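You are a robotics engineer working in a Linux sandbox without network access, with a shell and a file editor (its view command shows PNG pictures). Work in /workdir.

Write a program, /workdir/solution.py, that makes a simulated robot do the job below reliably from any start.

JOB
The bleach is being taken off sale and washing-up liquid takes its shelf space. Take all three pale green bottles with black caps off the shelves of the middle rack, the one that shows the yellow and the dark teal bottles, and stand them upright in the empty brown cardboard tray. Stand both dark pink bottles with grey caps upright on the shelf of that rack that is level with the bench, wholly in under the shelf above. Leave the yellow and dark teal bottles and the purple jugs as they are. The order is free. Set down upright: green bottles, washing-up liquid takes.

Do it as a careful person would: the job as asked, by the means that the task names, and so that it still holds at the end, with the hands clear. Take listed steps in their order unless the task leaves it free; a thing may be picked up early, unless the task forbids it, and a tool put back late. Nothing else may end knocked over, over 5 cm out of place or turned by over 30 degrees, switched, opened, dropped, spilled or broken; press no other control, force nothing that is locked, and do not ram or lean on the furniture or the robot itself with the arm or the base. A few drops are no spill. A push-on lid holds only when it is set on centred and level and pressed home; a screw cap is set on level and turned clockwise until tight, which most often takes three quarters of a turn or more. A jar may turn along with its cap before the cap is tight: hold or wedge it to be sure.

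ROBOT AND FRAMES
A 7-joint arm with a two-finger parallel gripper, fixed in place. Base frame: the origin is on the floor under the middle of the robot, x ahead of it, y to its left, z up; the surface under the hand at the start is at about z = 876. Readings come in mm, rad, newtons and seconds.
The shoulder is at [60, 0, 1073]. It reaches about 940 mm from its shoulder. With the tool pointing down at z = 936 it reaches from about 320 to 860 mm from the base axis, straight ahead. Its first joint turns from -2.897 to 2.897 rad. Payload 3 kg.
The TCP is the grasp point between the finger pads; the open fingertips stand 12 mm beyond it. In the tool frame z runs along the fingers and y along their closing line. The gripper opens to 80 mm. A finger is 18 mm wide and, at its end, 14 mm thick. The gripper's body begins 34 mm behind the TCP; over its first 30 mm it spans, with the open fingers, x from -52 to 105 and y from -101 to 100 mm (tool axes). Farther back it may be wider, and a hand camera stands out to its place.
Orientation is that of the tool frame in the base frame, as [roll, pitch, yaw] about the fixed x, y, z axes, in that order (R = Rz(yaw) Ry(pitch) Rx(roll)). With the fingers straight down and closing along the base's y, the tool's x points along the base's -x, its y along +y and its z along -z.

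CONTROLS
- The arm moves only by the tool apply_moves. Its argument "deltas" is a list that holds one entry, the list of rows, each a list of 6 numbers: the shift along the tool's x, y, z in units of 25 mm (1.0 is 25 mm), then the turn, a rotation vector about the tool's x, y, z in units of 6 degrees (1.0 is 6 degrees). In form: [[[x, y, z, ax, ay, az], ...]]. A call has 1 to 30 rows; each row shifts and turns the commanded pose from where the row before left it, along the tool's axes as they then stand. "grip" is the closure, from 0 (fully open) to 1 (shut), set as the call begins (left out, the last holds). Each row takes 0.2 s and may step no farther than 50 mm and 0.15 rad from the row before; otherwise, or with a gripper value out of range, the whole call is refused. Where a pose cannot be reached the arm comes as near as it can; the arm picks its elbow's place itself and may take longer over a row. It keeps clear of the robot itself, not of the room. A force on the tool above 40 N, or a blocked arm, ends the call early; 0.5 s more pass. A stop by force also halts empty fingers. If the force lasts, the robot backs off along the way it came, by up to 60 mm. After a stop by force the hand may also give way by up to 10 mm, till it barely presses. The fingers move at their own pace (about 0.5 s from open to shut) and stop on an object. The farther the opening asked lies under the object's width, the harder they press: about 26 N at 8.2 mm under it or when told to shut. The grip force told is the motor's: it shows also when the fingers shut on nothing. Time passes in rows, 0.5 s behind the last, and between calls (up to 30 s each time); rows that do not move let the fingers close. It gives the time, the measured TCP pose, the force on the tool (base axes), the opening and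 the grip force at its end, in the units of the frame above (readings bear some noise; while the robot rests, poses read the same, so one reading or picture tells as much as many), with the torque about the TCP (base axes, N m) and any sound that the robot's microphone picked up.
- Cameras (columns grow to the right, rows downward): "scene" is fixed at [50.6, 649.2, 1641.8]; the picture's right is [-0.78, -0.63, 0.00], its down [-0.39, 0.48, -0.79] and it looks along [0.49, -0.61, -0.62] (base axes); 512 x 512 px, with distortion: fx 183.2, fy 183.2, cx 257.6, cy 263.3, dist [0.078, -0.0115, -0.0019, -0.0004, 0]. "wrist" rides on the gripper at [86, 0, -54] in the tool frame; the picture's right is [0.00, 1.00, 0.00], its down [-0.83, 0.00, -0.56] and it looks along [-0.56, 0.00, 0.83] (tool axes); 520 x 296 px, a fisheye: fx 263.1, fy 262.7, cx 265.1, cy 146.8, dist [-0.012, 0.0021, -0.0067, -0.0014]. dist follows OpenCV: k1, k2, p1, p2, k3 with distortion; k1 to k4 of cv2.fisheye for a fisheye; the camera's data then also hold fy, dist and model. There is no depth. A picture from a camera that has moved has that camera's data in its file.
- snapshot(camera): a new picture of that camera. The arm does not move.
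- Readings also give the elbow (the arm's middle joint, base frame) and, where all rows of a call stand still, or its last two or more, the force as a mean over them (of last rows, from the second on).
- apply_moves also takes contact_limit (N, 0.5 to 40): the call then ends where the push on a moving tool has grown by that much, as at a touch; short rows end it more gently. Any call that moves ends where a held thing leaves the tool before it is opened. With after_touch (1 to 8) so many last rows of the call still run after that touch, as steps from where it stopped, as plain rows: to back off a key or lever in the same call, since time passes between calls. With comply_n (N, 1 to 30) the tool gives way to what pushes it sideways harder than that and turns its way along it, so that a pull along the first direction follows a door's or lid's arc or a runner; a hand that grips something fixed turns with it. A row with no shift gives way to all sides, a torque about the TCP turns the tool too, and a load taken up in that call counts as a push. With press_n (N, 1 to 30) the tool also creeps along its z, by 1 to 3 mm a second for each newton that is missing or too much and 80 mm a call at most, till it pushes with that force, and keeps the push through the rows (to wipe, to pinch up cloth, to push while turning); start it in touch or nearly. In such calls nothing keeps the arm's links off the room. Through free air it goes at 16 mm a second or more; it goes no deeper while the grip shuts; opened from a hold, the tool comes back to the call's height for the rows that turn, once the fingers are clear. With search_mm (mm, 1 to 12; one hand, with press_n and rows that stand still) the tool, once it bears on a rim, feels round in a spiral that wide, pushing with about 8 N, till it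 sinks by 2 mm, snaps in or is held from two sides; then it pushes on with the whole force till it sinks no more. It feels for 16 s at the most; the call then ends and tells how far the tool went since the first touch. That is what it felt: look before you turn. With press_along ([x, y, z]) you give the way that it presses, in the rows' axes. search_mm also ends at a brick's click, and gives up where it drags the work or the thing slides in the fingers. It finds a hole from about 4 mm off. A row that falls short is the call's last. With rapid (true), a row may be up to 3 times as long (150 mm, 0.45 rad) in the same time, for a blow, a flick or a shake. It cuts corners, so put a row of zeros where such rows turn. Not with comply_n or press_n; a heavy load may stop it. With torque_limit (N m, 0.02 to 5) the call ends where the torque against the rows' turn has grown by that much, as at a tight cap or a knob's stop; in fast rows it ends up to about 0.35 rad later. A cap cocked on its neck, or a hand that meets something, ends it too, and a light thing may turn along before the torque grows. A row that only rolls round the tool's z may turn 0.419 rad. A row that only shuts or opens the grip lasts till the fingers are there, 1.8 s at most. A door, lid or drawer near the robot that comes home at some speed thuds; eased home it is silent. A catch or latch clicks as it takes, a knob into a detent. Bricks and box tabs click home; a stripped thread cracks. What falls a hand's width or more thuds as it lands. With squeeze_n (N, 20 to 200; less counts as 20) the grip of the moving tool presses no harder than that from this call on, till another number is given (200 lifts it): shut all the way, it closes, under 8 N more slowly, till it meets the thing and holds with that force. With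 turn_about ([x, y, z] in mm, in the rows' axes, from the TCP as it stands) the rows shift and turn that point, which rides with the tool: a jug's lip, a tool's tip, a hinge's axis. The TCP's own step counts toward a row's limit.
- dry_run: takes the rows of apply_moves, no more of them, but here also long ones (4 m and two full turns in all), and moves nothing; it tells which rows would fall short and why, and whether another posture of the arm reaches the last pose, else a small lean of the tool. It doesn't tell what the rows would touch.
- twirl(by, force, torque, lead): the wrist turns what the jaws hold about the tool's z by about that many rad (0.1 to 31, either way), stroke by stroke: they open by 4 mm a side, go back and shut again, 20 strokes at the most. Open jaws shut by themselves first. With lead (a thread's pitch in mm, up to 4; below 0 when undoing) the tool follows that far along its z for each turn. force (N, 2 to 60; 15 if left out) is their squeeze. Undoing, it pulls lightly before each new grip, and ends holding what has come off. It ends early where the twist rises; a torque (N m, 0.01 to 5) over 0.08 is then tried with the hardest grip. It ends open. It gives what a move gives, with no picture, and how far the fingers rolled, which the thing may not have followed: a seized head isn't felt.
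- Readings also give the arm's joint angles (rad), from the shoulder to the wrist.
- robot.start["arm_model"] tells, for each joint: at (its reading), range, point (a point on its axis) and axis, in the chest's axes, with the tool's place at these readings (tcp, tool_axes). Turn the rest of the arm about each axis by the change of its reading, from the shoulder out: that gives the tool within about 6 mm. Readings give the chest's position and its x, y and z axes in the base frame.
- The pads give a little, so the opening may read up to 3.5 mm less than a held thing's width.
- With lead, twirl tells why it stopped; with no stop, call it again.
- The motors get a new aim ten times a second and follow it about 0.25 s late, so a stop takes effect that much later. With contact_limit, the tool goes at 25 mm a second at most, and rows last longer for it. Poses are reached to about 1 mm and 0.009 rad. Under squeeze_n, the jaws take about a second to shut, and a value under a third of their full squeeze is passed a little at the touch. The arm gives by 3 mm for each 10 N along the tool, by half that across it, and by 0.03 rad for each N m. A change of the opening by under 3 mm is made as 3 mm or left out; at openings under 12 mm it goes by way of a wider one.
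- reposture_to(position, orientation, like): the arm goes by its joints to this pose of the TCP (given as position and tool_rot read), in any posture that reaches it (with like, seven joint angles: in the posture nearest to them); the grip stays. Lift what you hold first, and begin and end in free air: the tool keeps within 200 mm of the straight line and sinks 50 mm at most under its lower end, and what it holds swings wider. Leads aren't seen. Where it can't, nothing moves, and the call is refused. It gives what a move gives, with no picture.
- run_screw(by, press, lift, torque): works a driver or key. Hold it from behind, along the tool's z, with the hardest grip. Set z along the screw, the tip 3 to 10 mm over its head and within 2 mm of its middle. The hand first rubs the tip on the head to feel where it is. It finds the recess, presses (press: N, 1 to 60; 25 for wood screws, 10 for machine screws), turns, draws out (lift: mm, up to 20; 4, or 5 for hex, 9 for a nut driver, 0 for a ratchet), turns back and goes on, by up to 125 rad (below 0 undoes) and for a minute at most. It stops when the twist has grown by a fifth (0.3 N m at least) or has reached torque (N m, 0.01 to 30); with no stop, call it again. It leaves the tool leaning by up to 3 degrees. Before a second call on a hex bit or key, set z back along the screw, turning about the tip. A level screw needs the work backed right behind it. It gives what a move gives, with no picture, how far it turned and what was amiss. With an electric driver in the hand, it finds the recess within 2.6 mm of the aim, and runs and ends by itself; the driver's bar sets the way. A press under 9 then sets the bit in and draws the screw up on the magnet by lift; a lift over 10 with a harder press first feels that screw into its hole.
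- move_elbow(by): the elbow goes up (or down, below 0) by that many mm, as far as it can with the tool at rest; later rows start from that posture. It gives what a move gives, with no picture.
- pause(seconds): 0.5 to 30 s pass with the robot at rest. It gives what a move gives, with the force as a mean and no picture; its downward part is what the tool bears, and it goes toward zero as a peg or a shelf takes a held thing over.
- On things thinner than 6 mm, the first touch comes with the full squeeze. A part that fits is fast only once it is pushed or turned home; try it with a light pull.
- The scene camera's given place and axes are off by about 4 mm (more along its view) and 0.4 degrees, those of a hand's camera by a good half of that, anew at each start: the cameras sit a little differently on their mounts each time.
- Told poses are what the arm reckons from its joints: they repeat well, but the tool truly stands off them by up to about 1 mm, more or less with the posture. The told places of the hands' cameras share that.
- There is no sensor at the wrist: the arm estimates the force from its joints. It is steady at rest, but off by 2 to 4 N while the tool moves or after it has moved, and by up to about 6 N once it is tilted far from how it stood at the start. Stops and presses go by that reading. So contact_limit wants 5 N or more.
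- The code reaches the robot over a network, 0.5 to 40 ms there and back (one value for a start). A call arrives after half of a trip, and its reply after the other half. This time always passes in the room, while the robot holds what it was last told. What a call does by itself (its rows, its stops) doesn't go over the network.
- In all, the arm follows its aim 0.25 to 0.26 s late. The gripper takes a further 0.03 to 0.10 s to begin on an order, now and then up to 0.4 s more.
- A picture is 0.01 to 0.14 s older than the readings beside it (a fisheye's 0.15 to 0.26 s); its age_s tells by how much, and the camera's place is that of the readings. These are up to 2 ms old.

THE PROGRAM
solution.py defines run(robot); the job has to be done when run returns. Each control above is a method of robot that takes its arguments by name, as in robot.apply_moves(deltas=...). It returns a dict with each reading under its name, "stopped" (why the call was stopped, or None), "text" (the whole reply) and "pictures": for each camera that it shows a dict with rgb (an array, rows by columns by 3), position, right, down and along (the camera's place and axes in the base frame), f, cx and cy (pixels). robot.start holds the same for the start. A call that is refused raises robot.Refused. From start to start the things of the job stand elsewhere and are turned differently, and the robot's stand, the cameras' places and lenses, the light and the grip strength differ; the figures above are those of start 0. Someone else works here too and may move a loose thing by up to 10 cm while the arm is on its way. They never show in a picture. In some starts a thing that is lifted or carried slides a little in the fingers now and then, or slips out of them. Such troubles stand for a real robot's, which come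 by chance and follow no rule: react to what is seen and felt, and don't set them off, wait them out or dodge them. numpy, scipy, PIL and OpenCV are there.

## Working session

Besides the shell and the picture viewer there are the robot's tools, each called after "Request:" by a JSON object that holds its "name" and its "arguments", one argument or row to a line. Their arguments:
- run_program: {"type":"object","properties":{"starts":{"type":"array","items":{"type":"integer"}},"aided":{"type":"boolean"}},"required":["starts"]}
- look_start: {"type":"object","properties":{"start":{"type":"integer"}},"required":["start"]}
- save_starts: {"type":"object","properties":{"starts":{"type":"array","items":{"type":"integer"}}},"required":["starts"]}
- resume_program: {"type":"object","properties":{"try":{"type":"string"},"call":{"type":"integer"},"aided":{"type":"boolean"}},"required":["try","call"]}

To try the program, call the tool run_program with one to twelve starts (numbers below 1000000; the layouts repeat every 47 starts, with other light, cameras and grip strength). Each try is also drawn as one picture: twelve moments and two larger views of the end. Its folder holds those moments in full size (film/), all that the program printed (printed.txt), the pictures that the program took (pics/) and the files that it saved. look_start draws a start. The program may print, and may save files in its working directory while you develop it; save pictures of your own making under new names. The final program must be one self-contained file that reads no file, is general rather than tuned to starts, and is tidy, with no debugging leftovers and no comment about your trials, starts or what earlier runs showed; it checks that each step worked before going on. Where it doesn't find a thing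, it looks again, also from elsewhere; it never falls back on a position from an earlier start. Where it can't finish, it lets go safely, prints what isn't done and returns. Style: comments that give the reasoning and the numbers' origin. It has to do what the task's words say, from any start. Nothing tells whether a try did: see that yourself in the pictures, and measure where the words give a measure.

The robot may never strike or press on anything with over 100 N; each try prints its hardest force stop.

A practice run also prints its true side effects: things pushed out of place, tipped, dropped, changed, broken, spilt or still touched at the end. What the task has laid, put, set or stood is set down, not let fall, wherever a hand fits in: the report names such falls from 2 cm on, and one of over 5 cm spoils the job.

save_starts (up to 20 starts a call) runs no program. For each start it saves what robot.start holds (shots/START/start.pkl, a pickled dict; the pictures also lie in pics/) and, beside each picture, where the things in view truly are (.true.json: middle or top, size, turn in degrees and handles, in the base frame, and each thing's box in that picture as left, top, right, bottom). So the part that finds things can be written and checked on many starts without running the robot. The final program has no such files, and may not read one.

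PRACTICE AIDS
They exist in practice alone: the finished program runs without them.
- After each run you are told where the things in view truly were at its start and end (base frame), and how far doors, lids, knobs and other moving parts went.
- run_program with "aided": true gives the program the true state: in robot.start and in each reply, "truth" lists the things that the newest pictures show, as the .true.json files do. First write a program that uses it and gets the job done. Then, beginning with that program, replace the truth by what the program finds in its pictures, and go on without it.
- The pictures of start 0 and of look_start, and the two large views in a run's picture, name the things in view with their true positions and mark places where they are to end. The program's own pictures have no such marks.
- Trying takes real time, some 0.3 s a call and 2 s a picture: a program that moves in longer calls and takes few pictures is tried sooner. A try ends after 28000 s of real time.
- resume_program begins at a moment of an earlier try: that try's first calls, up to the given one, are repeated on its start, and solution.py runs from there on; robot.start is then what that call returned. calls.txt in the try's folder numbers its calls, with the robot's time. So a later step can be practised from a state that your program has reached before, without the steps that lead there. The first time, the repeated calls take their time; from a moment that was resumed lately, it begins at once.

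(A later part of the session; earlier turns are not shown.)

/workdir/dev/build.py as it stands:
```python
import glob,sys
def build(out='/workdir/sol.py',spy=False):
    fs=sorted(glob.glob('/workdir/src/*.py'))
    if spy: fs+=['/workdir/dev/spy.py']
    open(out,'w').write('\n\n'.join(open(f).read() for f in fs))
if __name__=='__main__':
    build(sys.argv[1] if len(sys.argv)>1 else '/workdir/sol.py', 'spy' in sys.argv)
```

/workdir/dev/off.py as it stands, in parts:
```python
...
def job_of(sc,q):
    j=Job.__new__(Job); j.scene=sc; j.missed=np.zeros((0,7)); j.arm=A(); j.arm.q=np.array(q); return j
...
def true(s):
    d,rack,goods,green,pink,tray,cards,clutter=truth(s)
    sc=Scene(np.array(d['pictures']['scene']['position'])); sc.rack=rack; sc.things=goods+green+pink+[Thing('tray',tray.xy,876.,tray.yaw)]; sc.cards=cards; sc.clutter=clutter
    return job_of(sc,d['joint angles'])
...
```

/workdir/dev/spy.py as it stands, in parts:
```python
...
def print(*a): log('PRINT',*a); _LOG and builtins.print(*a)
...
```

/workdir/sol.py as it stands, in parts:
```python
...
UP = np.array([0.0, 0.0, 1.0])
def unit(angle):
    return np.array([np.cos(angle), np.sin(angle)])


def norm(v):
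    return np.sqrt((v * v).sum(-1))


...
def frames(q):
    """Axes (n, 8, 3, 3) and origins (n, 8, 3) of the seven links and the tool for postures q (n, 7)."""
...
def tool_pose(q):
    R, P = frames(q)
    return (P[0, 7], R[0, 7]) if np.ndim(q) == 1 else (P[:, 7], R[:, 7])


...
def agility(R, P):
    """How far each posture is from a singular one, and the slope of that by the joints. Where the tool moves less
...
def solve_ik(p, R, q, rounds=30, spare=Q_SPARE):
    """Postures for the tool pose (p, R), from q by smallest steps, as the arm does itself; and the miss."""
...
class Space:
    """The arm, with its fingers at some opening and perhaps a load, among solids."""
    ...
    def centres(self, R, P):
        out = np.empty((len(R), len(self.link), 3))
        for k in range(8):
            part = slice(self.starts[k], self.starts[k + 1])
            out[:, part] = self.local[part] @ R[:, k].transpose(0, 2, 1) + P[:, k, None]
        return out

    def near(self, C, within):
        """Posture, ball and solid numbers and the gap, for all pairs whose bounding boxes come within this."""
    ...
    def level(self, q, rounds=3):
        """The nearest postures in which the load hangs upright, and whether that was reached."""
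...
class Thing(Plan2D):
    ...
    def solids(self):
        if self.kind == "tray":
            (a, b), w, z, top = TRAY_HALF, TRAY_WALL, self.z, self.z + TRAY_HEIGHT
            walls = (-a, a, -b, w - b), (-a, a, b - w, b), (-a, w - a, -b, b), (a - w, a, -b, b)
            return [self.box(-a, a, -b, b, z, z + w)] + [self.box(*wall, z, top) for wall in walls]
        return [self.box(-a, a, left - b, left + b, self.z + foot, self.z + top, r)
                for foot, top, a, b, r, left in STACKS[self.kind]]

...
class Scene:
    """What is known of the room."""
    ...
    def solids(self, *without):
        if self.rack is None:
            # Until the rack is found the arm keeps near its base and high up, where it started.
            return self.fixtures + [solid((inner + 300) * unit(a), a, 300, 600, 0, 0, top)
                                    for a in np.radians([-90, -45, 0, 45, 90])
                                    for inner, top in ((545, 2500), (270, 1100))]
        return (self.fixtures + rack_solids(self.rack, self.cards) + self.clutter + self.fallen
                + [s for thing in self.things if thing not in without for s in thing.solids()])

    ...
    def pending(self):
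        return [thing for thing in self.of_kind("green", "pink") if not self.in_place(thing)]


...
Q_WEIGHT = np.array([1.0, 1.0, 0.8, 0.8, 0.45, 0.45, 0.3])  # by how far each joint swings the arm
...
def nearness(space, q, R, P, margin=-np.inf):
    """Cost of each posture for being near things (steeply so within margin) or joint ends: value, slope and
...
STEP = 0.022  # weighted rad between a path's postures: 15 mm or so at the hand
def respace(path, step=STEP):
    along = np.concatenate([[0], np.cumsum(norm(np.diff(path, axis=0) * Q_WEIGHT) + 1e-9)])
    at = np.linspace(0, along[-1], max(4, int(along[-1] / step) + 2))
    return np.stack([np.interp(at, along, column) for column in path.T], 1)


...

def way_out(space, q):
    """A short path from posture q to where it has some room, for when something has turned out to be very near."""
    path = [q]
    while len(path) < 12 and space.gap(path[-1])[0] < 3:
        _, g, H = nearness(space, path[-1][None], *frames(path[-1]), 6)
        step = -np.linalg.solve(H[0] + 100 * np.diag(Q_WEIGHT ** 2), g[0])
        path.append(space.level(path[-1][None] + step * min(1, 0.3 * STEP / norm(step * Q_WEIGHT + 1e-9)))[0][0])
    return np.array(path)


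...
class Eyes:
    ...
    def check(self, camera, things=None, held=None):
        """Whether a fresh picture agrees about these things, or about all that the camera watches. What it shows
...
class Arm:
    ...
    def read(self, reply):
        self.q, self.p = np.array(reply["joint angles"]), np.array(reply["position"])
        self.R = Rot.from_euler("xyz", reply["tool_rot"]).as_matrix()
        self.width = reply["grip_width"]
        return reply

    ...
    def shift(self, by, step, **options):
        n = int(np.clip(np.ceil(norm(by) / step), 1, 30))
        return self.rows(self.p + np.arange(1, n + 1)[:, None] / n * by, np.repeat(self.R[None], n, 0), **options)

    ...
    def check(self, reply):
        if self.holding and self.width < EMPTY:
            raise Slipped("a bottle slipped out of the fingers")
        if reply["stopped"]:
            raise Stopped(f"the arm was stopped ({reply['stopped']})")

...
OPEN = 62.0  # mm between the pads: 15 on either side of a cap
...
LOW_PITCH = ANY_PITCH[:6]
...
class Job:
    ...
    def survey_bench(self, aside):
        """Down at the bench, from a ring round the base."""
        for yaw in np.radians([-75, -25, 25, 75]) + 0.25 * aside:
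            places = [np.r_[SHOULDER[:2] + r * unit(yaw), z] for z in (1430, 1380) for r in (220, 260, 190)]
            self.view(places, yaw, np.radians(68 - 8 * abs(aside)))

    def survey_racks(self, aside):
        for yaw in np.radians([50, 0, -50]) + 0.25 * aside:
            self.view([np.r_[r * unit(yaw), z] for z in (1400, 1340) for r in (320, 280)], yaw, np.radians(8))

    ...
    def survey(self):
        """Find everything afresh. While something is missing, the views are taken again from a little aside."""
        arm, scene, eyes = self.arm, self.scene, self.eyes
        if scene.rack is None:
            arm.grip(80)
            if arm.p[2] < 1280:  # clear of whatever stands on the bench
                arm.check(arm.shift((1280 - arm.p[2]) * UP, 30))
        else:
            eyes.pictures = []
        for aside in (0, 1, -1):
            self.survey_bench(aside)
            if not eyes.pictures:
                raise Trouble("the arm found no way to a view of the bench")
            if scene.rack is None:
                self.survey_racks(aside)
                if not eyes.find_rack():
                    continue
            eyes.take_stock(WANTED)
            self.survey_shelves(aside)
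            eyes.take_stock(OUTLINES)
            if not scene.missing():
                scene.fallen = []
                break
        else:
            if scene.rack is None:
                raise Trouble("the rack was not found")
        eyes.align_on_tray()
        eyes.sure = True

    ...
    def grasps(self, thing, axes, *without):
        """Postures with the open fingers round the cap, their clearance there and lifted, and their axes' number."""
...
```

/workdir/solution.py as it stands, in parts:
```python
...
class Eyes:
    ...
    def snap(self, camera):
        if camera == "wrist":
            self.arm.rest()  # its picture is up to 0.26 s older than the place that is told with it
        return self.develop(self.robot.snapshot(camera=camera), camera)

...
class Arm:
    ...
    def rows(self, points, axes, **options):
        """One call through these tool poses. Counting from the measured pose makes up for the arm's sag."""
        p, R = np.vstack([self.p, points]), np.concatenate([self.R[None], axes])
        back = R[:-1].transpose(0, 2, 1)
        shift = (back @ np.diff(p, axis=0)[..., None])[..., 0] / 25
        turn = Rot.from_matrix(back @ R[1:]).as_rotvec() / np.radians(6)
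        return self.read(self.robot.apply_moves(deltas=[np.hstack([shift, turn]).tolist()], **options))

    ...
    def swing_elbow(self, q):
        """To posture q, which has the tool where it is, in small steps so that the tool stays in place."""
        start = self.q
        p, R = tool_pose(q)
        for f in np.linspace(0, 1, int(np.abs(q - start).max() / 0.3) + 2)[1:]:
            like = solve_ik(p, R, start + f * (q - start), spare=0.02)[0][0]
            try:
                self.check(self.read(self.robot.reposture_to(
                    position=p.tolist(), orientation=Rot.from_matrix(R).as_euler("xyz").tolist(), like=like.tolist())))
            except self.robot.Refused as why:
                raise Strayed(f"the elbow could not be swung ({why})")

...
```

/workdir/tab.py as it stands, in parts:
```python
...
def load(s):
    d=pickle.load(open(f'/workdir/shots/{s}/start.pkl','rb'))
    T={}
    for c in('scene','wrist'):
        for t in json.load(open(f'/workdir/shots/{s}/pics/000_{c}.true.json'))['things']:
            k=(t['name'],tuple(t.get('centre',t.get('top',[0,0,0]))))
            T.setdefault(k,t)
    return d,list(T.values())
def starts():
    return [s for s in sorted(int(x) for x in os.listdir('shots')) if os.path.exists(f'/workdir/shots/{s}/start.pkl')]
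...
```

Request:
{"name": "save_starts", "arguments": {
  "starts": [142,143,144,145,146,147,148,149,150,151,152,153,154,155,156,157,158,159,160,161]
}}

```text
shots/142: start.pkl, pics/000_scene.true.json, pics/000_wrist.true.json
shots/143: start.pkl, pics/000_scene.true.json, pics/000_wrist.true.json
shots/144: start.pkl, pics/000_scene.true.json, pics/000_wrist.true.json
shots/145: start.pkl, pics/000_scene.true.json, pics/000_wrist.true.json
shots/146: start.pkl, pics/000_scene.true.json, pics/000_wrist.true.json
shots/147: start.pkl, pics/000_scene.true.json, pics/000_wrist.true.json
shots/148: start.pkl, pics/000_scene.true.json, pics/000_wrist.true.json
shots/149: start.pkl, pics/000_scene.true.json, pics/000_wrist.true.json
shots/150: start.pkl, pics/000_scene.true.json, pics/000_wrist.true.json
shots/151: start.pkl, pics/000_scene.true.json, pics/000_wrist.true.json
shots/152: start.pkl, pics/000_scene.true.json, pics/000_wrist.true.json
shots/153: start.pkl, pics/000_scene.true.json, pics/000_wrist.true.json
shots/154: start.pkl, pics/000_scene.true.json, pics/000_wrist.true.json
shots/155: start.pkl, pics/000_scene.true.json, pics/000_wrist.true.json
shots/156: start.pkl, pics/000_scene.true.json, pics/000_wrist.true.json
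shots/157: start.pkl, pics/000_scene.true.json, pics/000_wrist.true.json
shots/158: start.pkl, pics/000_scene.true.json, pics/000_wrist.true.json
shots/159: start.pkl, pics/000_scene.true.json, pics/000_wrist.true.json
shots/160: start.pkl, pics/000_scene.true.json, pics/000_wrist.true.json
shots/161: start.pkl, pics/000_scene.true.json, pics/000_wrist.true.json
```

Request:
{"name": "save_starts", "arguments": {
  "starts": [162,164,165,166,167,168,169,170,171,172,173,174,175,176,177,178,179,180,181,182]
}}

```text
shots/162: start.pkl, pics/000_scene.true.json, pics/000_wrist.true.json
shots/164: start.pkl, pics/000_scene.true.json, pics/000_wrist.true.json
shots/165: start.pkl, pics/000_scene.true.json, pics/000_wrist.true.json
shots/166: start.pkl, pics/000_scene.true.json, pics/000_wrist.true.json
shots/167: start.pkl, pics/000_scene.true.json, pics/000_wrist.true.json
shots/168: start.pkl, pics/000_scene.true.json, pics/000_wrist.true.json
shots/169: start.pkl, pics/000_scene.true.json, pics/000_wrist.true.json
shots/170: start.pkl, pics/000_scene.true.json, pics/000_wrist.true.json
shots/171: start.pkl, pics/000_scene.true.json, pics/000_wrist.true.json
shots/172: start.pkl, pics/000_scene.true.json, pics/000_wrist.true.json
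shots/173: start.pkl, pics/000_scene.true.json, pics/000_wrist.true.json
shots/174: start.pkl, pics/000_scene.true.json, pics/000_wrist.true.json
shots/175: start.pkl, pics/000_scene.true.json, pics/000_wrist.true.json
shots/176: start.pkl, pics/000_scene.true.json, pics/000_wrist.true.json
shots/177: start.pkl, pics/000_scene.true.json, pics/000_wrist.true.json
shots/178: start.pkl, pics/000_scene.true.json, pics/000_wrist.true.json
shots/179: start.pkl, pics/000_scene.true.json, pics/000_wrist.true.json
shots/180: start.pkl, pics/000_scene.true.json, pics/000_wrist.true.json
shots/181: start.pkl, pics/000_scene.true.json, pics/000_wrist.true.json
shots/182: start.pkl, pics/000_scene.true.json, pics/000_wrist.true.json
```

```bash
cd /workdir && export OMP_NUM_THREADS=1 && cat > /tmp/t10.py <<'EOF'
import sys,pickle; sys.path[:0]=['/workdir','/workdir/dev']
from sol import *
import tab,collections
np.set_printoptions(suppress=True,precision=2,linewidth=200)
by=collections.defaultdict(list)
for s in tab.starts():
    d=pickle.load(open(f'shots/{s}/start.pkl','rb'))
    by[s%47].append((s,np.round(d['position']).astype(int).tolist(),np.round(d['tool_rot'],1).tolist(),np.round(d['pictures']['scene']['position'],-1).astype(int).tolist()))
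for L,v in sorted(by.items()):
    P=np.array([x[1] for x in v]); C=np.array([x[3] for x in v])
    if np.ptp(P,axis=0).max()>5 or P[:,2].min()<1400: print(L,*[f'{x[0]}:{x[1]}' for x in v],'camvar',np.ptp(C,axis=0).max())
print({tuple(np.abs(x[2])) for v in by.values() for x in v})
EOF
python3 /tmp/t10.py
```

```text
0 0:[271, -198, 1461] 141:[335, -22, 1494] camvar 170
1 1:[205, 265, 1485] 142:[394, 88, 1461] camvar 180
2 2:[345, 183, 1461] 143:[324, 90, 1500] camvar 160
3 3:[124, 312, 1485] 144:[317, 112, 1462] camvar 180
4 4:[200, -337, 1462] 145:[299, -227, 1461] camvar 0
5 5:[302, 226, 1462] 146:[44, 333, 1462] camvar 0
6 6:[301, 148, 1462] 100:[328, -228, 1462] 147:[269, 201, 1462] camvar 1150
7 7:[332, -51, 1461] 101:[294, 161, 1461] 148:[279, 187, 1462] camvar 350
8 8:[400, -78, 1461] 102:[252, 222, 1462] 149:[336, 17, 1461] camvar 0
9 9:[350, 213, 1462] 103:[402, -103, 1462] 150:[264, -208, 1462] camvar 0
10 10:[396, 91, 1462] 104:[236, 238, 1492] 151:[225, 249, 1462] camvar 160
11 11:[271, 198, 1462] 105:[233, 242, 1462] 152:[336, -15, 1502] camvar 150
12 12:[381, -30, 1462] 106:[177, 285, 1499] 153:[328, 72, 1461] camvar 1300
13 13:[217, 256, 1461] 107:[190, 277, 1461] 154:[165, 293, 1492] camvar 180
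14 14:[320, 194, 1462] 108:[77, 327, 1462] 155:[408, 64, 1461] camvar 1150
15 15:[75, 327, 1462] 109:[336, -10, 1462] 156:[336, 10, 1461] camvar 180
16 16:[334, 33, 1462] 110:[328, -74, 1505] 157:[156, -297, 1490] camvar 350
17 17:[388, -131, 1462] 111:[316, -261, 1461] 158:[253, 221, 1462] camvar 170
18 18:[88, 324, 1461] 112:[220, 254, 1462] 159:[341, 190, 1462] camvar 180
19 19:[28, 335, 1461] 113:[332, 48, 1462] 160:[325, 82, 1461] camvar 1300
20 20:[37, 334, 1461] 114:[144, 303, 1462] 161:[329, 68, 1462] camvar 160
21 21:[316, 113, 1482] 115:[336, 7, 1461] 162:[177, 285, 1462] camvar 160
23 23:[392, -142, 1462] 117:[377, 105, 1461] 164:[324, 89, 1462] camvar 150
24 24:[336, -2, 1494] 118:[157, -296, 1461] 165:[335, 24, 1500] camvar 180
25 25:[208, 264, 1461] 119:[195, 324, 1461] 166:[290, 170, 1496] camvar 1000
26 26:[251, 223, 1512] 120:[245, 230, 1462] 167:[392, 111, 1462] camvar 1150
27 27:[424, 201, 1149] 121:[358, 328, 1124] 168:[-13, 451, 1192] camvar 1150
28 28:[290, 273, 1219] 122:[375, 162, 1144] 169:[476, 76, 1135] camvar 180
29 29:[319, 106, 1494] 123:[334, -28, 1462] 170:[268, 202, 1462] camvar 170
30 30:[330, -59, 1462] 124:[190, -277, 1461] 171:[379, -53, 1461] camvar 180
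31 31:[327, -184, 1462] 125:[296, -160, 1461] 172:[335, 28, 1461] camvar 350
32 32:[358, -136, 1461] 126:[326, -80, 1485] 173:[391, 120, 1462] camvar 160
33 33:[38, 420, 1126] 127:[480, 134, 1136] 174:[138, 469, 1126] 860321:[52, 541, 1123] camvar 180
34 34:[407, 84, 1462] 128:[150, -300, 1491] 175:[212, -261, 1461] camvar 160
35 35:[316, -115, 1500] 129:[333, 42, 1462] 176:[306, -138, 1514] camvar 160
36 36:[203, -268, 1461] 130:[318, -109, 1495] 177:[334, 41, 1462] camvar 180
37 37:[142, -304, 1461] 131:[198, -271, 1500] 178:[254, -219, 1507] camvar 180
38 38:[310, -128, 1484] 132:[248, 308, 1462] 179:[410, -14, 1461] camvar 170
39 39:[282, -182, 1461] 133:[324, 89, 1461] 180:[316, 115, 1461] camvar 170
40 40:[255, 346, 1209] 134:[407, 38, 1172] 181:[60, 487, 1169] camvar 1300
41 41:[190, 277, 1462] 135:[315, 115, 1497] 182:[293, 164, 1462] camvar 170
43 43:[138, 306, 1461] 137:[271, 198, 1483] camvar 180
44 44:[238, -238, 1487] 138:[208, -265, 1461] camvar 150
45 45:[17, 336, 1490] 139:[269, 202, 1462] camvar 160
46 46:[318, 108, 1461] 140:[382, 149, 1461] camvar 180
{(np.float64(3.1), np.float64(0.0), np.float64(3.1))}
```

```bash
cd /workdir && export OMP_NUM_THREADS=1 && python3 - <<'EOF'
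def sub(f,a,b):
    s=open(f).read(); assert s.count(a)==1,(f,a,s.count(a)); open(f,'w').write(s.replace(a,b))
sub('src/f_job.py','''            if arm.p[2] < 1280:  # clear of whatever stands on the bench
                arm.check(arm.shift((1280 - arm.p[2]) * UP, 30))
''','''            # Up, clear of whatever stands on the bench, and in towards the base, away from the racks.
            clear = np.r_[arm.p[:2] * min(1, 400 / norm(arm.p[:2])), max(arm.p[2], 1280)]
            arm.check(arm.shift(clear - arm.p, 30))
''')
EOF
python3 dev/build.py sol.py; cat > /tmp/t11.py <<'EOF'
import sys,pickle; sys.path[:0]=['/workdir','/workdir/dev']
from off import *
import tab
def way_new(space, q):
    path, most = [q], 0.3 * STEP
    while len(path) < 12 and space.gap(path[-1])[0] < 3:
        _, g, H = nearness(space, path[-1][None], *frames(path[-1]), 6)
        step = -np.linalg.solve(H[0] + (100 + 0.1*norm(g[0] / Q_WEIGHT) / most) * np.diag(Q_WEIGHT ** 2), g[0])
        path.append(space.level(path[-1][None] + step * min(1, most / norm(step * Q_WEIGHT + 1e-9)))[0][0])
    return np.array(path)
def esc(f,sp,q,calls=4):
    n=0; p0=tool_pose(q)[0]
    for _ in range(calls):
        w=f(sp,q); q=w[-1]; n+=len(w)-1
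    return n,sp.gap(q)[0],norm(tool_pose(q)[0]-p0)
d=pickle.load(open('shots/860321/start.pkl','rb')); sp=Space(Scene(np.array(d['pictures']['scene']['position'])).solids(),80)
q=np.array(d['joint angles']); print('deep',esc(way_out,sp,q),esc(way_new,sp,q))
rng=np.random.default_rng(1); res=[]
for L in (0,5,9,13,19,24,30,35,36,46):
    j=true(L); sc=j.scene
    for th in sc.pending():
        q,gap,aim=j.grasps(th,LOW_PITCH)
        if gap.max(initial=0)<8: continue
        q=q[gap.argmax()]; xy=th.xy.copy()
        for k in range(6):
            other=th if k<3 else min([t for t in sc.things if t is not th and t.kind!='tray' and t.z==th.z],key=lambda t:norm(t.xy-xy))
            old=other.xy.copy()
            for _ in range(20):
                other.xy=old+rng.normal(0,15 if k<3 else 50,2); sp=Space(sc.solids(),OPEN); g=sp.gap(q)[0]
                if -15<g<2: res.append((g,*esc(way_out,sp,q,2),*esc(way_new,sp,q,2))); break
            other.xy=old
res=np.array(res); print(len(res))
for name,c in (('old',1),('new',4)): print(name,'steps',res[:,c].mean(),'free',(res[:,c+1]>=3).mean(),'>-2',(res[:,c+1]>-2).mean(),'moved',np.percentile(res[:,c+2],[50,90,100]))
EOF
python3 /tmp/t11.py
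```

```text
deep (44, np.float64(-81.0981284267184), np.float64(126.30020841073676)) (44, np.float64(1.2203682312365345), np.float64(130.10477669951575))
192
old steps 9.026041666666666 free 0.921875 >-2 0.9479166666666666 moved [10.1 21.7 34.1]
new steps 3.1302083333333335 free 0.9947916666666666 >-2 0.9947916666666666 moved [11.6 24.5 41.5]
```

```bash
cd /workdir && export OMP_NUM_THREADS=1 && python3 - <<'EOF'
def sub(f,a,b):
    s=open(f).read(); assert s.count(a)==1,(f,a,s.count(a)); open(f,'w').write(s.replace(a,b))
sub('src/c_plan.py','''    """A short path from posture q to where it has some room, for when something has turned out to be very near."""
    path = [q]
''','''    """A short path from posture q to where it has some room, for when something has turned out to be very near.
    The steeper the cost, the more each step is damped, or it would wander sideways instead of straight out."""
    path, most = [q], 0.3 * STEP
''')
sub('src/c_plan.py','''        step = -np.linalg.solve(H[0] + 100 * np.diag(Q_WEIGHT ** 2), g[0])
        path.append(space.level(path[-1][None] + step * min(1, 0.3 * STEP / norm(step * Q_WEIGHT + 1e-9)))[0][0])
''','''        step = -np.linalg.solve(H[0] + (100 + 0.1 * norm(g[0] / Q_WEIGHT) / most) * np.diag(Q_WEIGHT ** 2), g[0])
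        path.append(space.level(path[-1][None] + step * min(1, most / norm(step * Q_WEIGHT + 1e-9)))[0][0])
''')
EOF
python3 dev/build.py sol.py; cat > /tmp/t12.py <<'EOF'
import sys,pickle,time; sys.path[:0]=['/workdir','/workdir/dev']
from off import *
import tab
class Arm0:
    width=80; holding=None
    def follow(s,space,path,**k): s.q=path[-1]
class E:
    def look(s): s.n+=1
def trial(name,q,cam,real=None):
    p,R=tool_pose(q); sc=Scene(cam)
    clear=np.r_[p[:2]*min(1,400/norm(p[:2])),max(p[2],1280)]; way=[q]
    for f in np.linspace(0,1,10)[1:]: way.append(solve_ik(p+f*(clear-p),R,way[-1],spare=0)[0][0])
    j=job_of(sc,way[-1]); j.arm=Arm0(); j.arm.q=way[-1]; j.eyes=E(); j.eyes.n=0
    g=Space(sc.solids(),80).gap(way[-1])[0]; j.survey_bench(0); j.survey_racks(0)
    rg=Space(real.solids(),80).gap(np.array(way)) if real else [99]
    if j.eyes.n<7 or g<0 or min(rg)<min(rg[0],20)-1: print(name,p.round(),'gap %.0f'%g,'views',j.eyes.n,'real',np.round(rg)[[0,-1]],min(rg),flush=True)
    return j.eyes.n
part=int(sys.argv[1]); N=[]
if part==0:
    for s in tab.starts():
        d=pickle.load(open(f'shots/{s}/start.pkl','rb'))
        N.append(trial(s,np.array(d['joint angles']),np.array(d['pictures']['scene']['position']),true(s%47).scene))
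else:
    rng=np.random.default_rng(0); d=pickle.load(open('shots/127/start.pkl','rb')); q0=np.array(d['joint angles']); R=tool_pose(q0)[1]
    for k in range(100):
        a=rng.uniform(-1.3,1.75); p=np.r_[unit(a)*rng.uniform(380,650),rng.uniform(1110,1250)]; q=q0.copy(); q[0]=a; q[6]=a
        q,m=solve_ik(p,R,q,spare=0.02)
        if m[0]<1: N.append(trial('syn',q[0],np.array([[400,-499,1482],[50,649,1642],[50,499,1482]][k%3],float)))
print(len(N),np.bincount(N))
EOF
(timeout 550 python3 /tmp/t12.py 0 > /tmp/o0 2>&1 &  timeout 550 python3 /tmp/t12.py 1 > /tmp/o1 2>&1; wait); tail -25 /tmp/o0; tail -25 /tmp/o1
```

```text
33 [  38.  421. 1127.] gap -3 views 7 real [30. -3.] -3.0645985148393393
168 [ -12.  451. 1192.] gap -25 views 7 real [-22. -25.] -24.665272744081825
181 [  60.  486. 1169.] gap 2 views 7 real [40.  2.] 2.094179250942325
860321 [  52.  541. 1123.] gap 6 views 7 real [40.  6.] 5.745354359532108
126 [  0   0   0   0   0   0   0 126]
syn [  11.  600. 1110.] gap -4 views 7 real [99 99] 99
syn [ -68.  561. 1201.] gap -16 views 7 real [99 99] 99
syn [ -12.  504. 1216.] gap -11 views 7 real [99 99] 99
syn [  12.  411. 1212.] gap -3 views 7 real [99 99] 99
syn [ -26.  479. 1187.] gap -15 views 7 real [99 99] 99
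syn [  -3.  414. 1231.] gap -9 views 7 real [99 99] 99
syn [ -76.  459. 1136.] gap -19 views 7 real [99 99] 99
syn [ -33.  629. 1215.] gap -15 views 7 real [99 99] 99
syn [ -61.  536. 1155.] gap -16 views 7 real [99 99] 99
syn [ -95.  583. 1178.] gap -19 views 7 real [99 99] 99
syn [ -51.  513. 1215.] gap -16 views 7 real [99 99] 99
syn [  13.  565. 1225.] gap -4 views 7 real [99 99] 99
100 [  0   0   0   0   0   0   0 100]
```

```bash
cd /workdir && export OMP_NUM_THREADS=1 && cat > /tmp/t13.py <<'EOF'
import sys,pickle,time; sys.path[:0]=['/workdir','/workdir/dev']
from off import *
np.set_printoptions(precision=2)
for s in (33,168,181,860321,19,146):
    d=pickle.load(open(f'shots/{s}/start.pkl','rb')); q=np.array(d['joint angles']); p,R=tool_pose(q)
    sp=Space(Scene(np.array(d['pictures']['scene']['position'])).solids()[:1],80)
    clear=np.r_[p[:2]*min(1,400/norm(p[:2])),max(p[2],1280)]; way=[q]
    for f in np.linspace(0,1,10)[1:]: way.append(solve_ik(p+f*(clear-p),R,way[-1],spare=0)[0][0])
    for q in (way[0],way[-1]):
        C=sp.centres(*frames(q)); n,b,ss,dd=sp.near(C,60); o=np.argsort(dd)[:2]
        print(s,q,[(int(sp.link[b[m]]),C[0,b[m]].round().tolist(),float(sp.ball[b[m],0]),int(ss[m]),round(float(dd[m]))) for m in o],'ag %.0f'%agility(*frames(q))[0][0])
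EOF
python3 /tmp/t13.py
```

```text
33 [ 1.09 -0.48  0.46  2.36  0.22  1.23  1.43] [(4, [-58.0, 198.0, 1386.0], 44.0, 2, 30), (4, [-70.0, 238.0, 1373.0], 40.0, 2, 42)] ag 97
33 [ 1.09 -0.52  0.39  2.    0.19  1.63  1.44] [(4, [-75.0, 249.0, 1483.0], 41.0, 3, -3), (4, [-72.0, 208.0, 1481.0], 40.0, 3, 1)] ag 95
168 [ 0.86 -0.46  0.72  2.1   0.3   1.41  1.47] [(4, [-70.0, 180.0, 1430.0], 58.0, 2, 1), (4, [-101.0, 218.0, 1424.0], 44.0, 2, 1)] ag 85
168 [ 0.89 -0.58  0.59  1.98  0.31  1.66  1.43] [(4, [-109.0, 169.0, 1473.0], 44.0, 2, -25), (4, [-120.0, 210.0, 1477.0], 40.0, 2, -14)] ag 92
181 [ 1.03 -0.27  0.48  2.08  0.13  1.31  1.47] [(3, [22.0, 121.0, 1451.0], 66.0, 3, 67), (4, [2.0, 220.0, 1426.0], 58.0, 3, 74)] ag 86
181 [ 1.06 -0.53  0.38  2.01  0.19  1.63  1.41] [(4, [-67.0, 251.0, 1483.0], 41.0, 3, 2), (4, [-65.0, 210.0, 1481.0], 40.0, 3, 6)] ag 96
860321 [ 1.3  -0.06  0.28  2.    0.02  1.2   1.57] [(4, [23.0, 276.0, 1399.0], 58.0, 3, 109), (1, [-12.0, 20.0, 1073.0], 62.0, 2, 115)] ag 86
860321 [ 1.32 -0.49  0.22  2.01  0.1   1.61  1.52] [(4, [-60.0, 240.0, 1484.0], 41.0, 3, 6), (4, [-58.0, 275.0, 1486.0], 45.0, 3, 8)] ag 97
19 [ 1.51 -0.37  0.1   1.39  0.04  2.12  1.62] [(4, [-55.0, 179.0, 1629.0], 41.0, 3, 0), (4, [-56.0, 209.0, 1647.0], 45.0, 3, 2)] ag 71
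19 [ 1.51 -0.37  0.1   1.39  0.04  2.12  1.62] [(4, [-55.0, 179.0, 1629.0], 41.0, 3, 0), (4, [-56.0, 209.0, 1647.0], 45.0, 3, 2)] ag 71
146 [ 1.38 -0.38  0.14  1.39  0.06  2.12  1.55] [(4, [-50.0, 183.0, 1629.0], 41.0, 3, 5), (4, [-49.0, 213.0, 1648.0], 45.0, 3, 8)] ag 72
146 [ 1.38 -0.38  0.14  1.39  0.06  2.12  1.55] [(4, [-50.0, 183.0, 1629.0], 41.0, 3, 5), (4, [-49.0, 213.0, 1648.0], 45.0, 3, 8)] ag 72
```

View /workdir/shots/168/pics/000_scene.png

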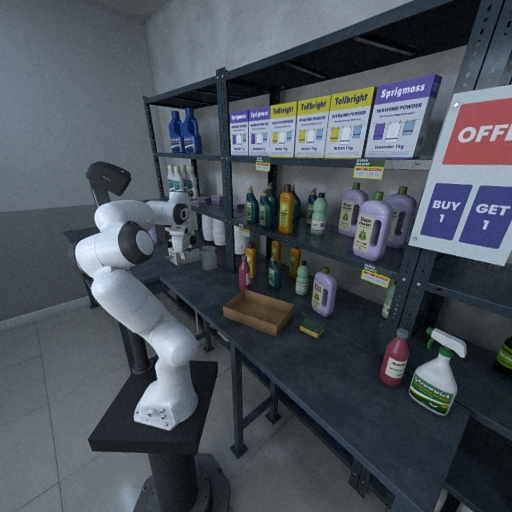

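```bash
cd /workdir && export OMP_NUM_THREADS=1 && python3 - <<'EOF'
def sub(f,a,b):
    s=open(f).read(); assert s.count(a)==1,(f,a,s.count(a)); open(f,'w').write(s.replace(a,b))
sub('src/f_job.py','''            # Up, clear of whatever stands on the bench, and in towards the base, away from the racks.
            clear = np.r_[arm.p[:2] * min(1, 400 / norm(arm.p[:2])), max(arm.p[2], 1280)]
            arm.check(arm.shift(clear - arm.p, 30))
''','''            space = Space(scene.solids(), 80)
            arm.follow(space, way_out(space, arm.q, 80))  # the hand may start low down and close to a rack
''')
sub('src/c_plan.py','def way_out(space, q):','def way_out(space, q, steps=12):')
sub('src/c_plan.py','while len(path) < 12 and','while len(path) < steps and')
sub('src/b_world.py','''            # Until the rack is found the arm keeps near its base and high up, where it started.
''','''            # Until the rack is found the arm keeps near its base, and well above any bottle on the bench.
''')
sub('src/b_world.py','((545, 2500), (270, 1100))','((545, 2500), (270, 1140))')
EOF
python3 dev/build.py sol.py; python3 - <<'EOF'
s=open('/tmp/t12.py').read()
a=s.index('def trial'); b=s.index('part=int')
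s=s[:a]+'''def trial(name,q,cam,real=None):
    p,R=tool_pose(q); sc=Scene(cam); way=[q[None]]
    j=job_of(sc,q); j.arm=Arm0(); j.arm.q=q; j.eyes=E(); j.eyes.n=0
    def follow(space,path,**k): way.append(respace(path,STEP/2)); j.arm.q=path[-1]
    j.arm.follow=follow
    sp=Space(sc.solids(),80); g0=sp.gap(q)[0]; w=way_out(sp,q,80); follow(sp,w)
    g=sp.gap(w[-1])[0]; j.survey_bench(0); j.survey_racks(0)
    rg=Space(real.solids() if real else sc.fixtures,80).gap(np.vstack(way))
    if j.eyes.n<7 or g<3 or min(rg)<min(rg[0],12)-1.5 or name in (33,168,181,860321): print(name,p.round(),'gap %.0f > %.0f'%(g0,g),len(w),tool_pose(w[-1])[0].round(),'views',j.eyes.n,'real %.0f min %.0f'%(rg[0],min(rg)),flush=True)
    return j.eyes.n
'''+s[b:]
s=s.replace("if m[0]<1:","if m[0]<1 and Space([],80).gap(q)[0]>-3:")
open('/tmp/t12.py','w').write(s)
EOF
(timeout 550 python3 /tmp/t12.py 0 > /tmp/o0 2>&1 &  timeout 550 python3 /tmp/t12.py 1 > /tmp/o1 2>&1; wait); tail -25 /tmp/o0; tail -25 /tmp/o1
```

```text
33 [  38.  421. 1127.] gap -27 > 6 9 [  38.  435. 1164.] views 7 real 30 min 25
168 [ -12.  451. 1192.] gap -9 > 5 8 [  -1.  429. 1179.] views 7 real -22 min -48
181 [  60.  486. 1169.] gap -44 > 5 23 [  70.  420. 1171.] views 7 real 40 min 35
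860321 [  52.  541. 1123.] gap -99 > 4 48 [  44.  412. 1174.] views 7 real 40 min 36
126 [  0   0   0   0   0   0   0 126]
syn [  11.  600. 1110.] gap -158 > 3 65 [-118.  414. 1180.] views 7 real 40 min 4
syn [ -68.  561. 1201.] gap -119 > 3 52 [-132.  409. 1207.] views 7 real 40 min -0
syn [ 489. -405. 1161.] gap -168 > -16 80 [ 361. -248. 1252.] views 7 real 40 min 38
syn [  27.  641. 1112.] gap -199 > -12 80 [-132.  409. 1202.] views 7 real 40 min 2
syn [ -76.  459. 1136.] gap -18 > 4 12 [ -92.  437. 1160.] views 7 real 21 min 4
syn [ -33.  629. 1215.] gap -187 > -6 80 [-222.  383. 1203.] views 7 real -24 min -26
syn [ -61.  536. 1155.] gap -94 > 4 39 [-125.  414. 1173.] views 7 real 40 min -0
syn [ 480.  403. 1119.] gap -161 > -7 80 [ 341.  289. 1230.] views 7 real 40 min 40
syn [ -95.  583. 1178.] gap -141 > 3 75 [-133.  410. 1209.] views 7 real 40 min -9
syn [ -51.  513. 1215.] gap -72 > 5 28 [-104.  415. 1208.] views 7 real 33 min 5
syn [  13.  565. 1225.] gap -123 > 3 53 [ -30.  408. 1249.] views 7 real 40 min -2
100 [  0   0   0   0   0   0   0 100]
```

```bash
cd /workdir && export OMP_NUM_THREADS=1 && sed -i 's/^    p,R=tool_pose(q); sc=Scene(cam); way=\[q\[None\]\]/&\n    if real: real.fixtures=sc.fixtures/; s/for s in tab.starts():/for s in (33,168,181,860321,174,127,121,27,19,45):/' /tmp/t12.py && python3 /tmp/t12.py 0; python3 dev/build.py solution.py spy
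```

```text
33 [  38.  421. 1127.] gap -27 > 6 9 [  38.  435. 1164.] views 7 real 30 min 25
168 [ -12.  451. 1192.] gap -9 > 5 8 [  -1.  429. 1179.] views 7 real 1 min 1
181 [  60.  486. 1169.] gap -44 > 5 23 [  70.  420. 1171.] views 7 real 40 min 25
860321 [  52.  541. 1123.] gap -99 > 4 48 [  44.  412. 1174.] views 7 real 40 min 40
10 [ 0  0  0  0  0  0  0 10]
```

Request:
{"name": "run_program", "arguments": {
  "starts": [860321,168,174]
}}

```text
start 860321: the program ran to its end; ended at 825 s after 476 calls; force stops 0; side effects: none; picture: runs/052_start860321/film.png
truly, at the start (base frame, mm): bleach bottle middle [908.0, 339.0, 976.0], turned -92.0 degrees; tray top [277.0, 263.0, 880.0], turned 135.0 degrees; bleach bottle middle [638.0, 702.0, 976.0], turned -40.0 degrees; bleach bottle middle [628.0, 495.0, 1350.0], turned -152.0 degrees; washing-up liquid bottle middle [743.0, -27.0, 982.0], turned 114.0 degrees; centre rack third shelf top [597.0, 618.0, 876.0], turned -45.0 degrees; washing-up liquid bottle middle [0.0, 713.0, 982.0], turned -171.0 degrees; washing-up liquid cap middle [0.0, 713.0, 1084.0], turned -171.0 degrees; price card middle [196.0, 746.0, 1214.0], turned -45.0 degrees; bathroom cleaner cap middle [229.0, 796.0, 1101.0], turned -41.0 degrees; bathroom cleaner bottle middle [229.0, 796.0, 989.0], turned -41.0 degrees; toilet cleaner cap middle [378.0, 688.0, 1070.0], turned -51.0 degrees; toilet cleaner bottle middle [244.0, 788.0, 1343.0], turned -49.0 degrees; toilet cleaner bottle middle [330.0, 690.0, 1343.0], turned -48.0 degrees; toilet cleaner bottle middle [391.0, 672.0, 969.0], turned -51.0 degrees; bleach tray middle [277.0, 263.0, 906.0], turned 135.0 degrees
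truly, at the end (base frame, mm): bleach bottle middle [377.0, 226.0, 980.0], turned 141.0 degrees; tray top [277.0, 263.0, 880.0], turned 135.0 degrees; bleach bottle middle [177.0, 304.0, 980.0], turned -179.0 degrees; bleach bottle middle [243.0, 369.0, 980.0], turned -32.0 degrees; washing-up liquid bottle middle [808.0, 262.0, 982.0], turned 139.0 degrees; centre rack third shelf top [597.0, 618.0, 876.0], turned -45.0 degrees; washing-up liquid bottle middle [521.0, 542.0, 982.0], turned 120.0 degrees; price card middle [685.0, 258.0, 1583.0], turned -45.0 degrees; floor cleaner cap middle [747.0, 283.0, 1489.0], turned -53.0 degrees; floor cleaner jug middle [750.0, 279.0, 1371.0], turned -53.0 degrees; lavender washing powder box middle [744.0, 250.0, 1713.0], turned -45.0 degrees; lemon washing powder box middle [630.0, 362.0, 1713.0], turned -44.0 degrees; price card middle [757.0, 185.0, 1215.0], turned -45.0 degrees; lemon washing powder box middle [522.0, 472.0, 1713.0], turned -45.0 degrees; floor cleaner cap middle [894.0, 428.0, 1489.0], turned -49.0 degrees; floor cleaner jug middle [898.0, 424.0, 1371.0], turned -49.0 degrees
truly, parts that move: spray bottle trigger turns from 0 (shut) to 20 (open) degrees: -0 at the start, -0 to -0 on the way, -0 at the end
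Looking again: something seems to have been moved.
Done: all five bottles are seen in their places.

start 168: the program ran to its end; ended at 525 s after 303 calls; force stops 0; side effects: none; picture: runs/052_start168/film.png
truly, at the start (base frame, mm): bleach bottle middle [1002.0, 441.0, 976.0], turned 109.0 degrees; tray top [344.0, 401.0, 880.0], turned 153.0 degrees; bleach bottle middle [585.0, 639.0, 976.0], turned 46.0 degrees; bleach bottle middle [636.0, 619.0, 1350.0], turned 172.0 degrees; washing-up liquid bottle middle [842.0, 54.0, 982.0], turned 23.0 degrees; centre rack third shelf top [632.0, 653.0, 876.0], turned -45.0 degrees; washing-up liquid bottle middle [244.0, 668.0, 982.0], turned 108.0 degrees; washing-up liquid cap middle [244.0, 668.0, 1084.0], turned 108.0 degrees; price card middle [232.0, 782.0, 1214.0], turned -45.0 degrees
truly, at the end (base frame, mm): bleach bottle middle [1002.0, 441.0, 976.0], turned 109.0 degrees; tray top [344.0, 401.0, 880.0], turned 153.0 degrees; bleach bottle middle [456.0, 397.0, 980.0], turned -25.0 degrees; bleach bottle middle [278.0, 485.0, 980.0], turned -148.0 degrees; washing-up liquid bottle middle [519.0, 612.0, 982.0], turned 90.0 degrees; centre rack third shelf top [632.0, 653.0, 876.0], turned -45.0 degrees; washing-up liquid bottle middle [771.0, 363.0, 983.0], turned 35.0 degrees; price card middle [720.0, 293.0, 1583.0], turned -45.0 degrees; floor cleaner cap middle [782.0, 318.0, 1489.0], turned -53.0 degrees; floor cleaner jug middle [785.0, 314.0, 1371.0], turned -53.0 degrees; lavender washing powder box middle [780.0, 285.0, 1713.0], turned -45.0 degrees; lemon washing powder box middle [665.0, 397.0, 1713.0], turned -44.0 degrees; price card middle [793.0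, 220.0, 1215.0], turned -45.0 degrees; lemon washing powder box middle [558.0, 507.0, 1713.0], turned -45.0 degrees; floor cleaner cap middle [930.0, 463.0, 1489.0], turned -49.0 degrees; floor cleaner jug middle [933.0, 459.0, 1371.0], turned -49.0 degrees
truly, parts that move: spray bottle trigger turns from 0 (shut) to 20 (open) degrees: -0 at the start, -0 to -0 on the way, -0 at the end
Not done: a green bottle is not in its place.

start 174: the program ran to its end; ended at 640 s after 361 calls; force stops 0; side effects: none; picture: runs/052_start174/film.png
truly, at the start (base frame, mm): bleach bottle middle [909.0, 339.0, 976.0], turned -92.0 degrees; tray top [277.0, 263.0, 880.0], turned 134.0 degrees; bleach bottle middle [639.0, 702.0, 976.0], turned -40.0 degrees; bleach bottle middle [629.0, 494.0, 1350.0], turned -152.0 degrees; washing-up liquid bottle middle [743.0, -28.0, 982.0], turned 114.0 degrees; centre rack third shelf top [597.0, 617.0, 876.0], turned -45.0 degrees; washing-up liquid bottle middle [0.0, 713.0, 982.0], turned -171.0 degrees; price card middle [196.0, 746.0, 1214.0], turned -45.0 degrees; toilet cleaner cap middle [378.0, 688.0, 1070.0], turned -51.0 degrees; bathroom cleaner cap middle [230.0, 795.0, 1101.0], turned -41.0 degrees; bleach tray middle [277.0, 263.0, 906.0], turned 134.0 degrees; toilet cleaner bottle middle [330.0, 689.0, 1343.0], turned -48.0 degrees; toilet cleaner bottle middle [391.0, 672.0, 969.0], turned -51.0 degrees; bathroom cleaner bottle middle [230.0, 795.0, 989.0], turned -41.0 degrees; toilet cleaner bottle middle [244.0, 788.0, 1343.0], turned -49.0 degrees; bathroom cleaner bottle middle [435.0, 599.0, 1363.0], turned -43.0 degrees
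truly, at the end (base frame, mm): bleach bottle middle [312.0, 157.0, 980.0], turned 25.0 degrees; bleach bottle middle [174.0, 297.0, 980.0], turned 101.0 degrees; bleach bottle middle [244.0, 365.0, 980.0], turned -50.0 degrees; washing-up liquid bottle middle [807.0, 261.0, 982.0], turned 139.0 degrees; centre rack third shelf top [597.0, 617.0, 876.0], turned -45.0 degrees; washing-up liquid bottle middle [492.0, 579.0, 983.0], turned 107.0 degrees; price card middle [685.0, 258.0, 1583.0], turned -45.0 degrees; floor cleaner cap middle [747.0, 283.0, 1489.0], turned -53.0 degrees; floor cleaner jug middle [750.0, 278.0, 1371.0], turned -53.0 degrees; lavender washing powder box middle [745.0, 250.0, 1713.0], turned -45.0 degrees; lemon washing powder box middle [630.0, 361.0, 1713.0], turned -44.0 degrees; price card middle [757.0, 185.0, 1215.0], turned -45.0 degrees; lemon washing powder box middle [523.0, 472.0, 1713.0], turned -45.0 degrees; floor cleaner cap middle [894.0, 428.0, 1489.0], turned -49.0 degrees; floor cleaner jug middle [898.0, 424.0, 1371.0], turned -49.0 degrees; floor cleaner cap middle [757.0, 581.0, 1489.0], turned -49.0 degrees
truly, parts that move: spray bottle trigger turns from 0 (shut) to 20 (open) degrees: -0 at the start, -0 to -0 on the way, -0 at the end
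Done: all five bottles are seen in their places.
```

```bash
cd /workdir && python3 dev/build.py solution.py && grep -h -E "SWAY|stopped|RAISED|SOUND|DOUBT" runs/052_*/log.txt | cut -c1-200; python3 -c "print(49023%47)"; awk '{print $4}' runs/045_start49023/calls.txt | sed 's/apply_moves/m/;s/reposture_to/R/;s/snapshot/s/;s/pause/p/' | tr -d '\n' | fold -w 100; echo; awk 'NR>1{d=$2-t; if(d>9) print $1,$2,$4,d} {t=$2}' runs/045_start49023/calls.txt | tr '\n' ';'
```

```text
 433.8 RAISED follow Strayed the arm fell short of its path at [-610.  130.] 1541.4 F [-2.1  0.7 -1.1]
 184.4 RAISED follow Strayed the arm cannot keep to its path at [-175. -449.] 1333.0 F [ 0.1  0.  -5.2]
 284.7 RAISED follow Strayed the arm cannot keep to its path at [290.  24.] 1119.2 F [ 2.   0.6 -5. ]
 557.5 DOUBT wrist 76  tcp [-230. -472.] 1068.6 about [-163. -557.] now [('pink', [-153.0, -547.0], '')]
 568.4 RAISED reach Trouble something seems to have been moved at [86.  0.] 1083.6 F [-2.1 -2.1  1.7]
2
mmmRRmRRmRRmpsmmpsmmpsmmRRmpsmmpsmmpsmmRRmRRmpsmmRRmpsmmpsmmRRmpsmmmpsmmmmpsmmpsmmpssmmmsmsmsmpssmps
smpsmpsmpsmmmsmRRmsmsmmmmpsmmmsmmsRmRRmRRmsRmpssmpssRmpsmpsmpsmmmmmRRmRmRmmRmRmRmRmRmRmRmRmRmRmRmmmm
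psmmmmmmmmRmRmpsmmpsmmpsmmpsmmpsmmpsmmpsmmmpsmmmmpsmmpsmmpssmmmsmsmpssmpssRRmpsmpsmpsmmmsmmsmsmRmmmm
psmmmsmsmpssmpssmpsmpsmpsmmmsmsmsmmmmpsmmmsmsmpssmpssmpsmpsmpsmmmsmsmsmmmmpsmmmsmsmpssmpssmpsmpsmpsm
mmsmsmmsmmmmpsmmmmRRRmRRmpsmmpsmmpsmmRmRmRRmpsmmpsmmpsmmpsmmmpsmmmmpsmmpsmmpssm
85 144.1 snapshot 18.7;129 247.3 apply_moves 30.9;260 458.0 snapshot 11.3;341 604.0 apply_moves 30.9;478 813.1 snapshot 11.3;
```

View /workdir/runs/045_start49023/film.png

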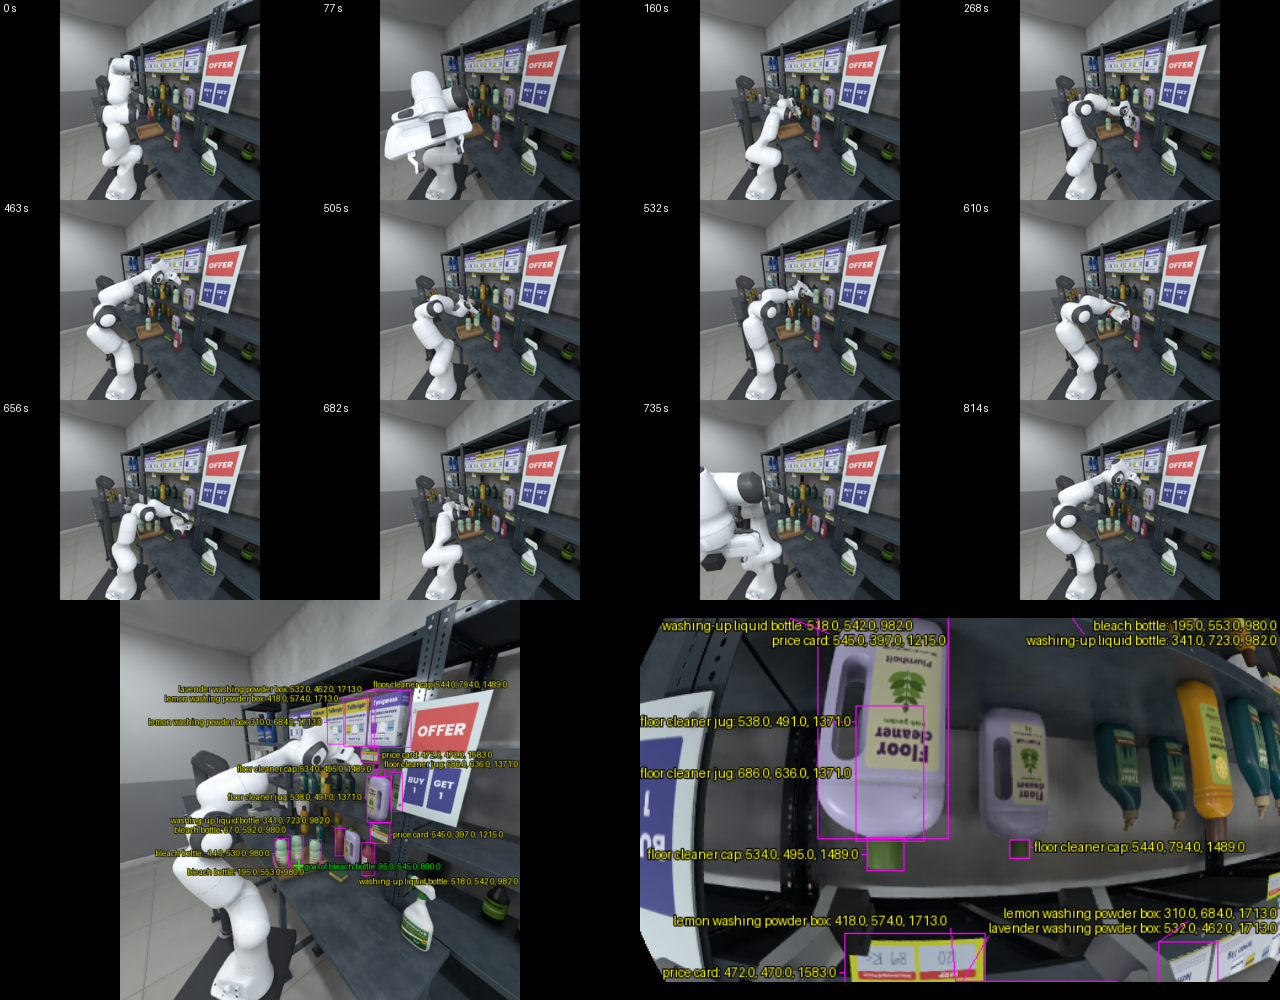

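```bash
cd /workdir && sed -n 158,201p runs/045_start49023/calls.txt | awk '{printf "%s %s %s; ",$1,$2,substr($4,1,3)}'; cat > solution.py <<'EOF'
def run(robot):
    s = robot.start
    print(s["clock"], s["position"], s["tool_rot"], s["joint angles"], s["elbow"], s["wrist_force"], s["grip_width"], s["stopped"])
EOF
```

```text
158 283.9 pau; 159 283.9 sna; 160 286.1 app; 161 287.1 pau; 162 287.1 sna; 163 288.8 app; 164 290.6 app; 165 297.2 app; 166 303.6 app; 167 305.6 app; 168 306.5 rep; 169 307.4 rep; 170 311.4 app; 171 312.3 rep; 172 315.1 app; 173 316.1 rep; 174 317.3 app; 175 318.8 app; 176 319.6 rep; 177 321.3 app; 178 322.1 rep; 179 324.0 app; 180 324.9 rep; 181 326.6 app; 182 327.4 rep; 183 329.3 app; 184 330.1 rep; 185 332.0 app; 186 332.8 rep; 187 334.9 app; 188 335.7 rep; 189 337.3 app; 190 338.2 rep; 191 339.6 app; 192 340.4 rep; 193 342.0 app; 194 342.9 rep; 195 344.5 app; 196 345.3 rep; 197 352.5 app; 198 356.8 app; 199 357.9 app; 200 359.1 app; 201 360.1 pau; 
```

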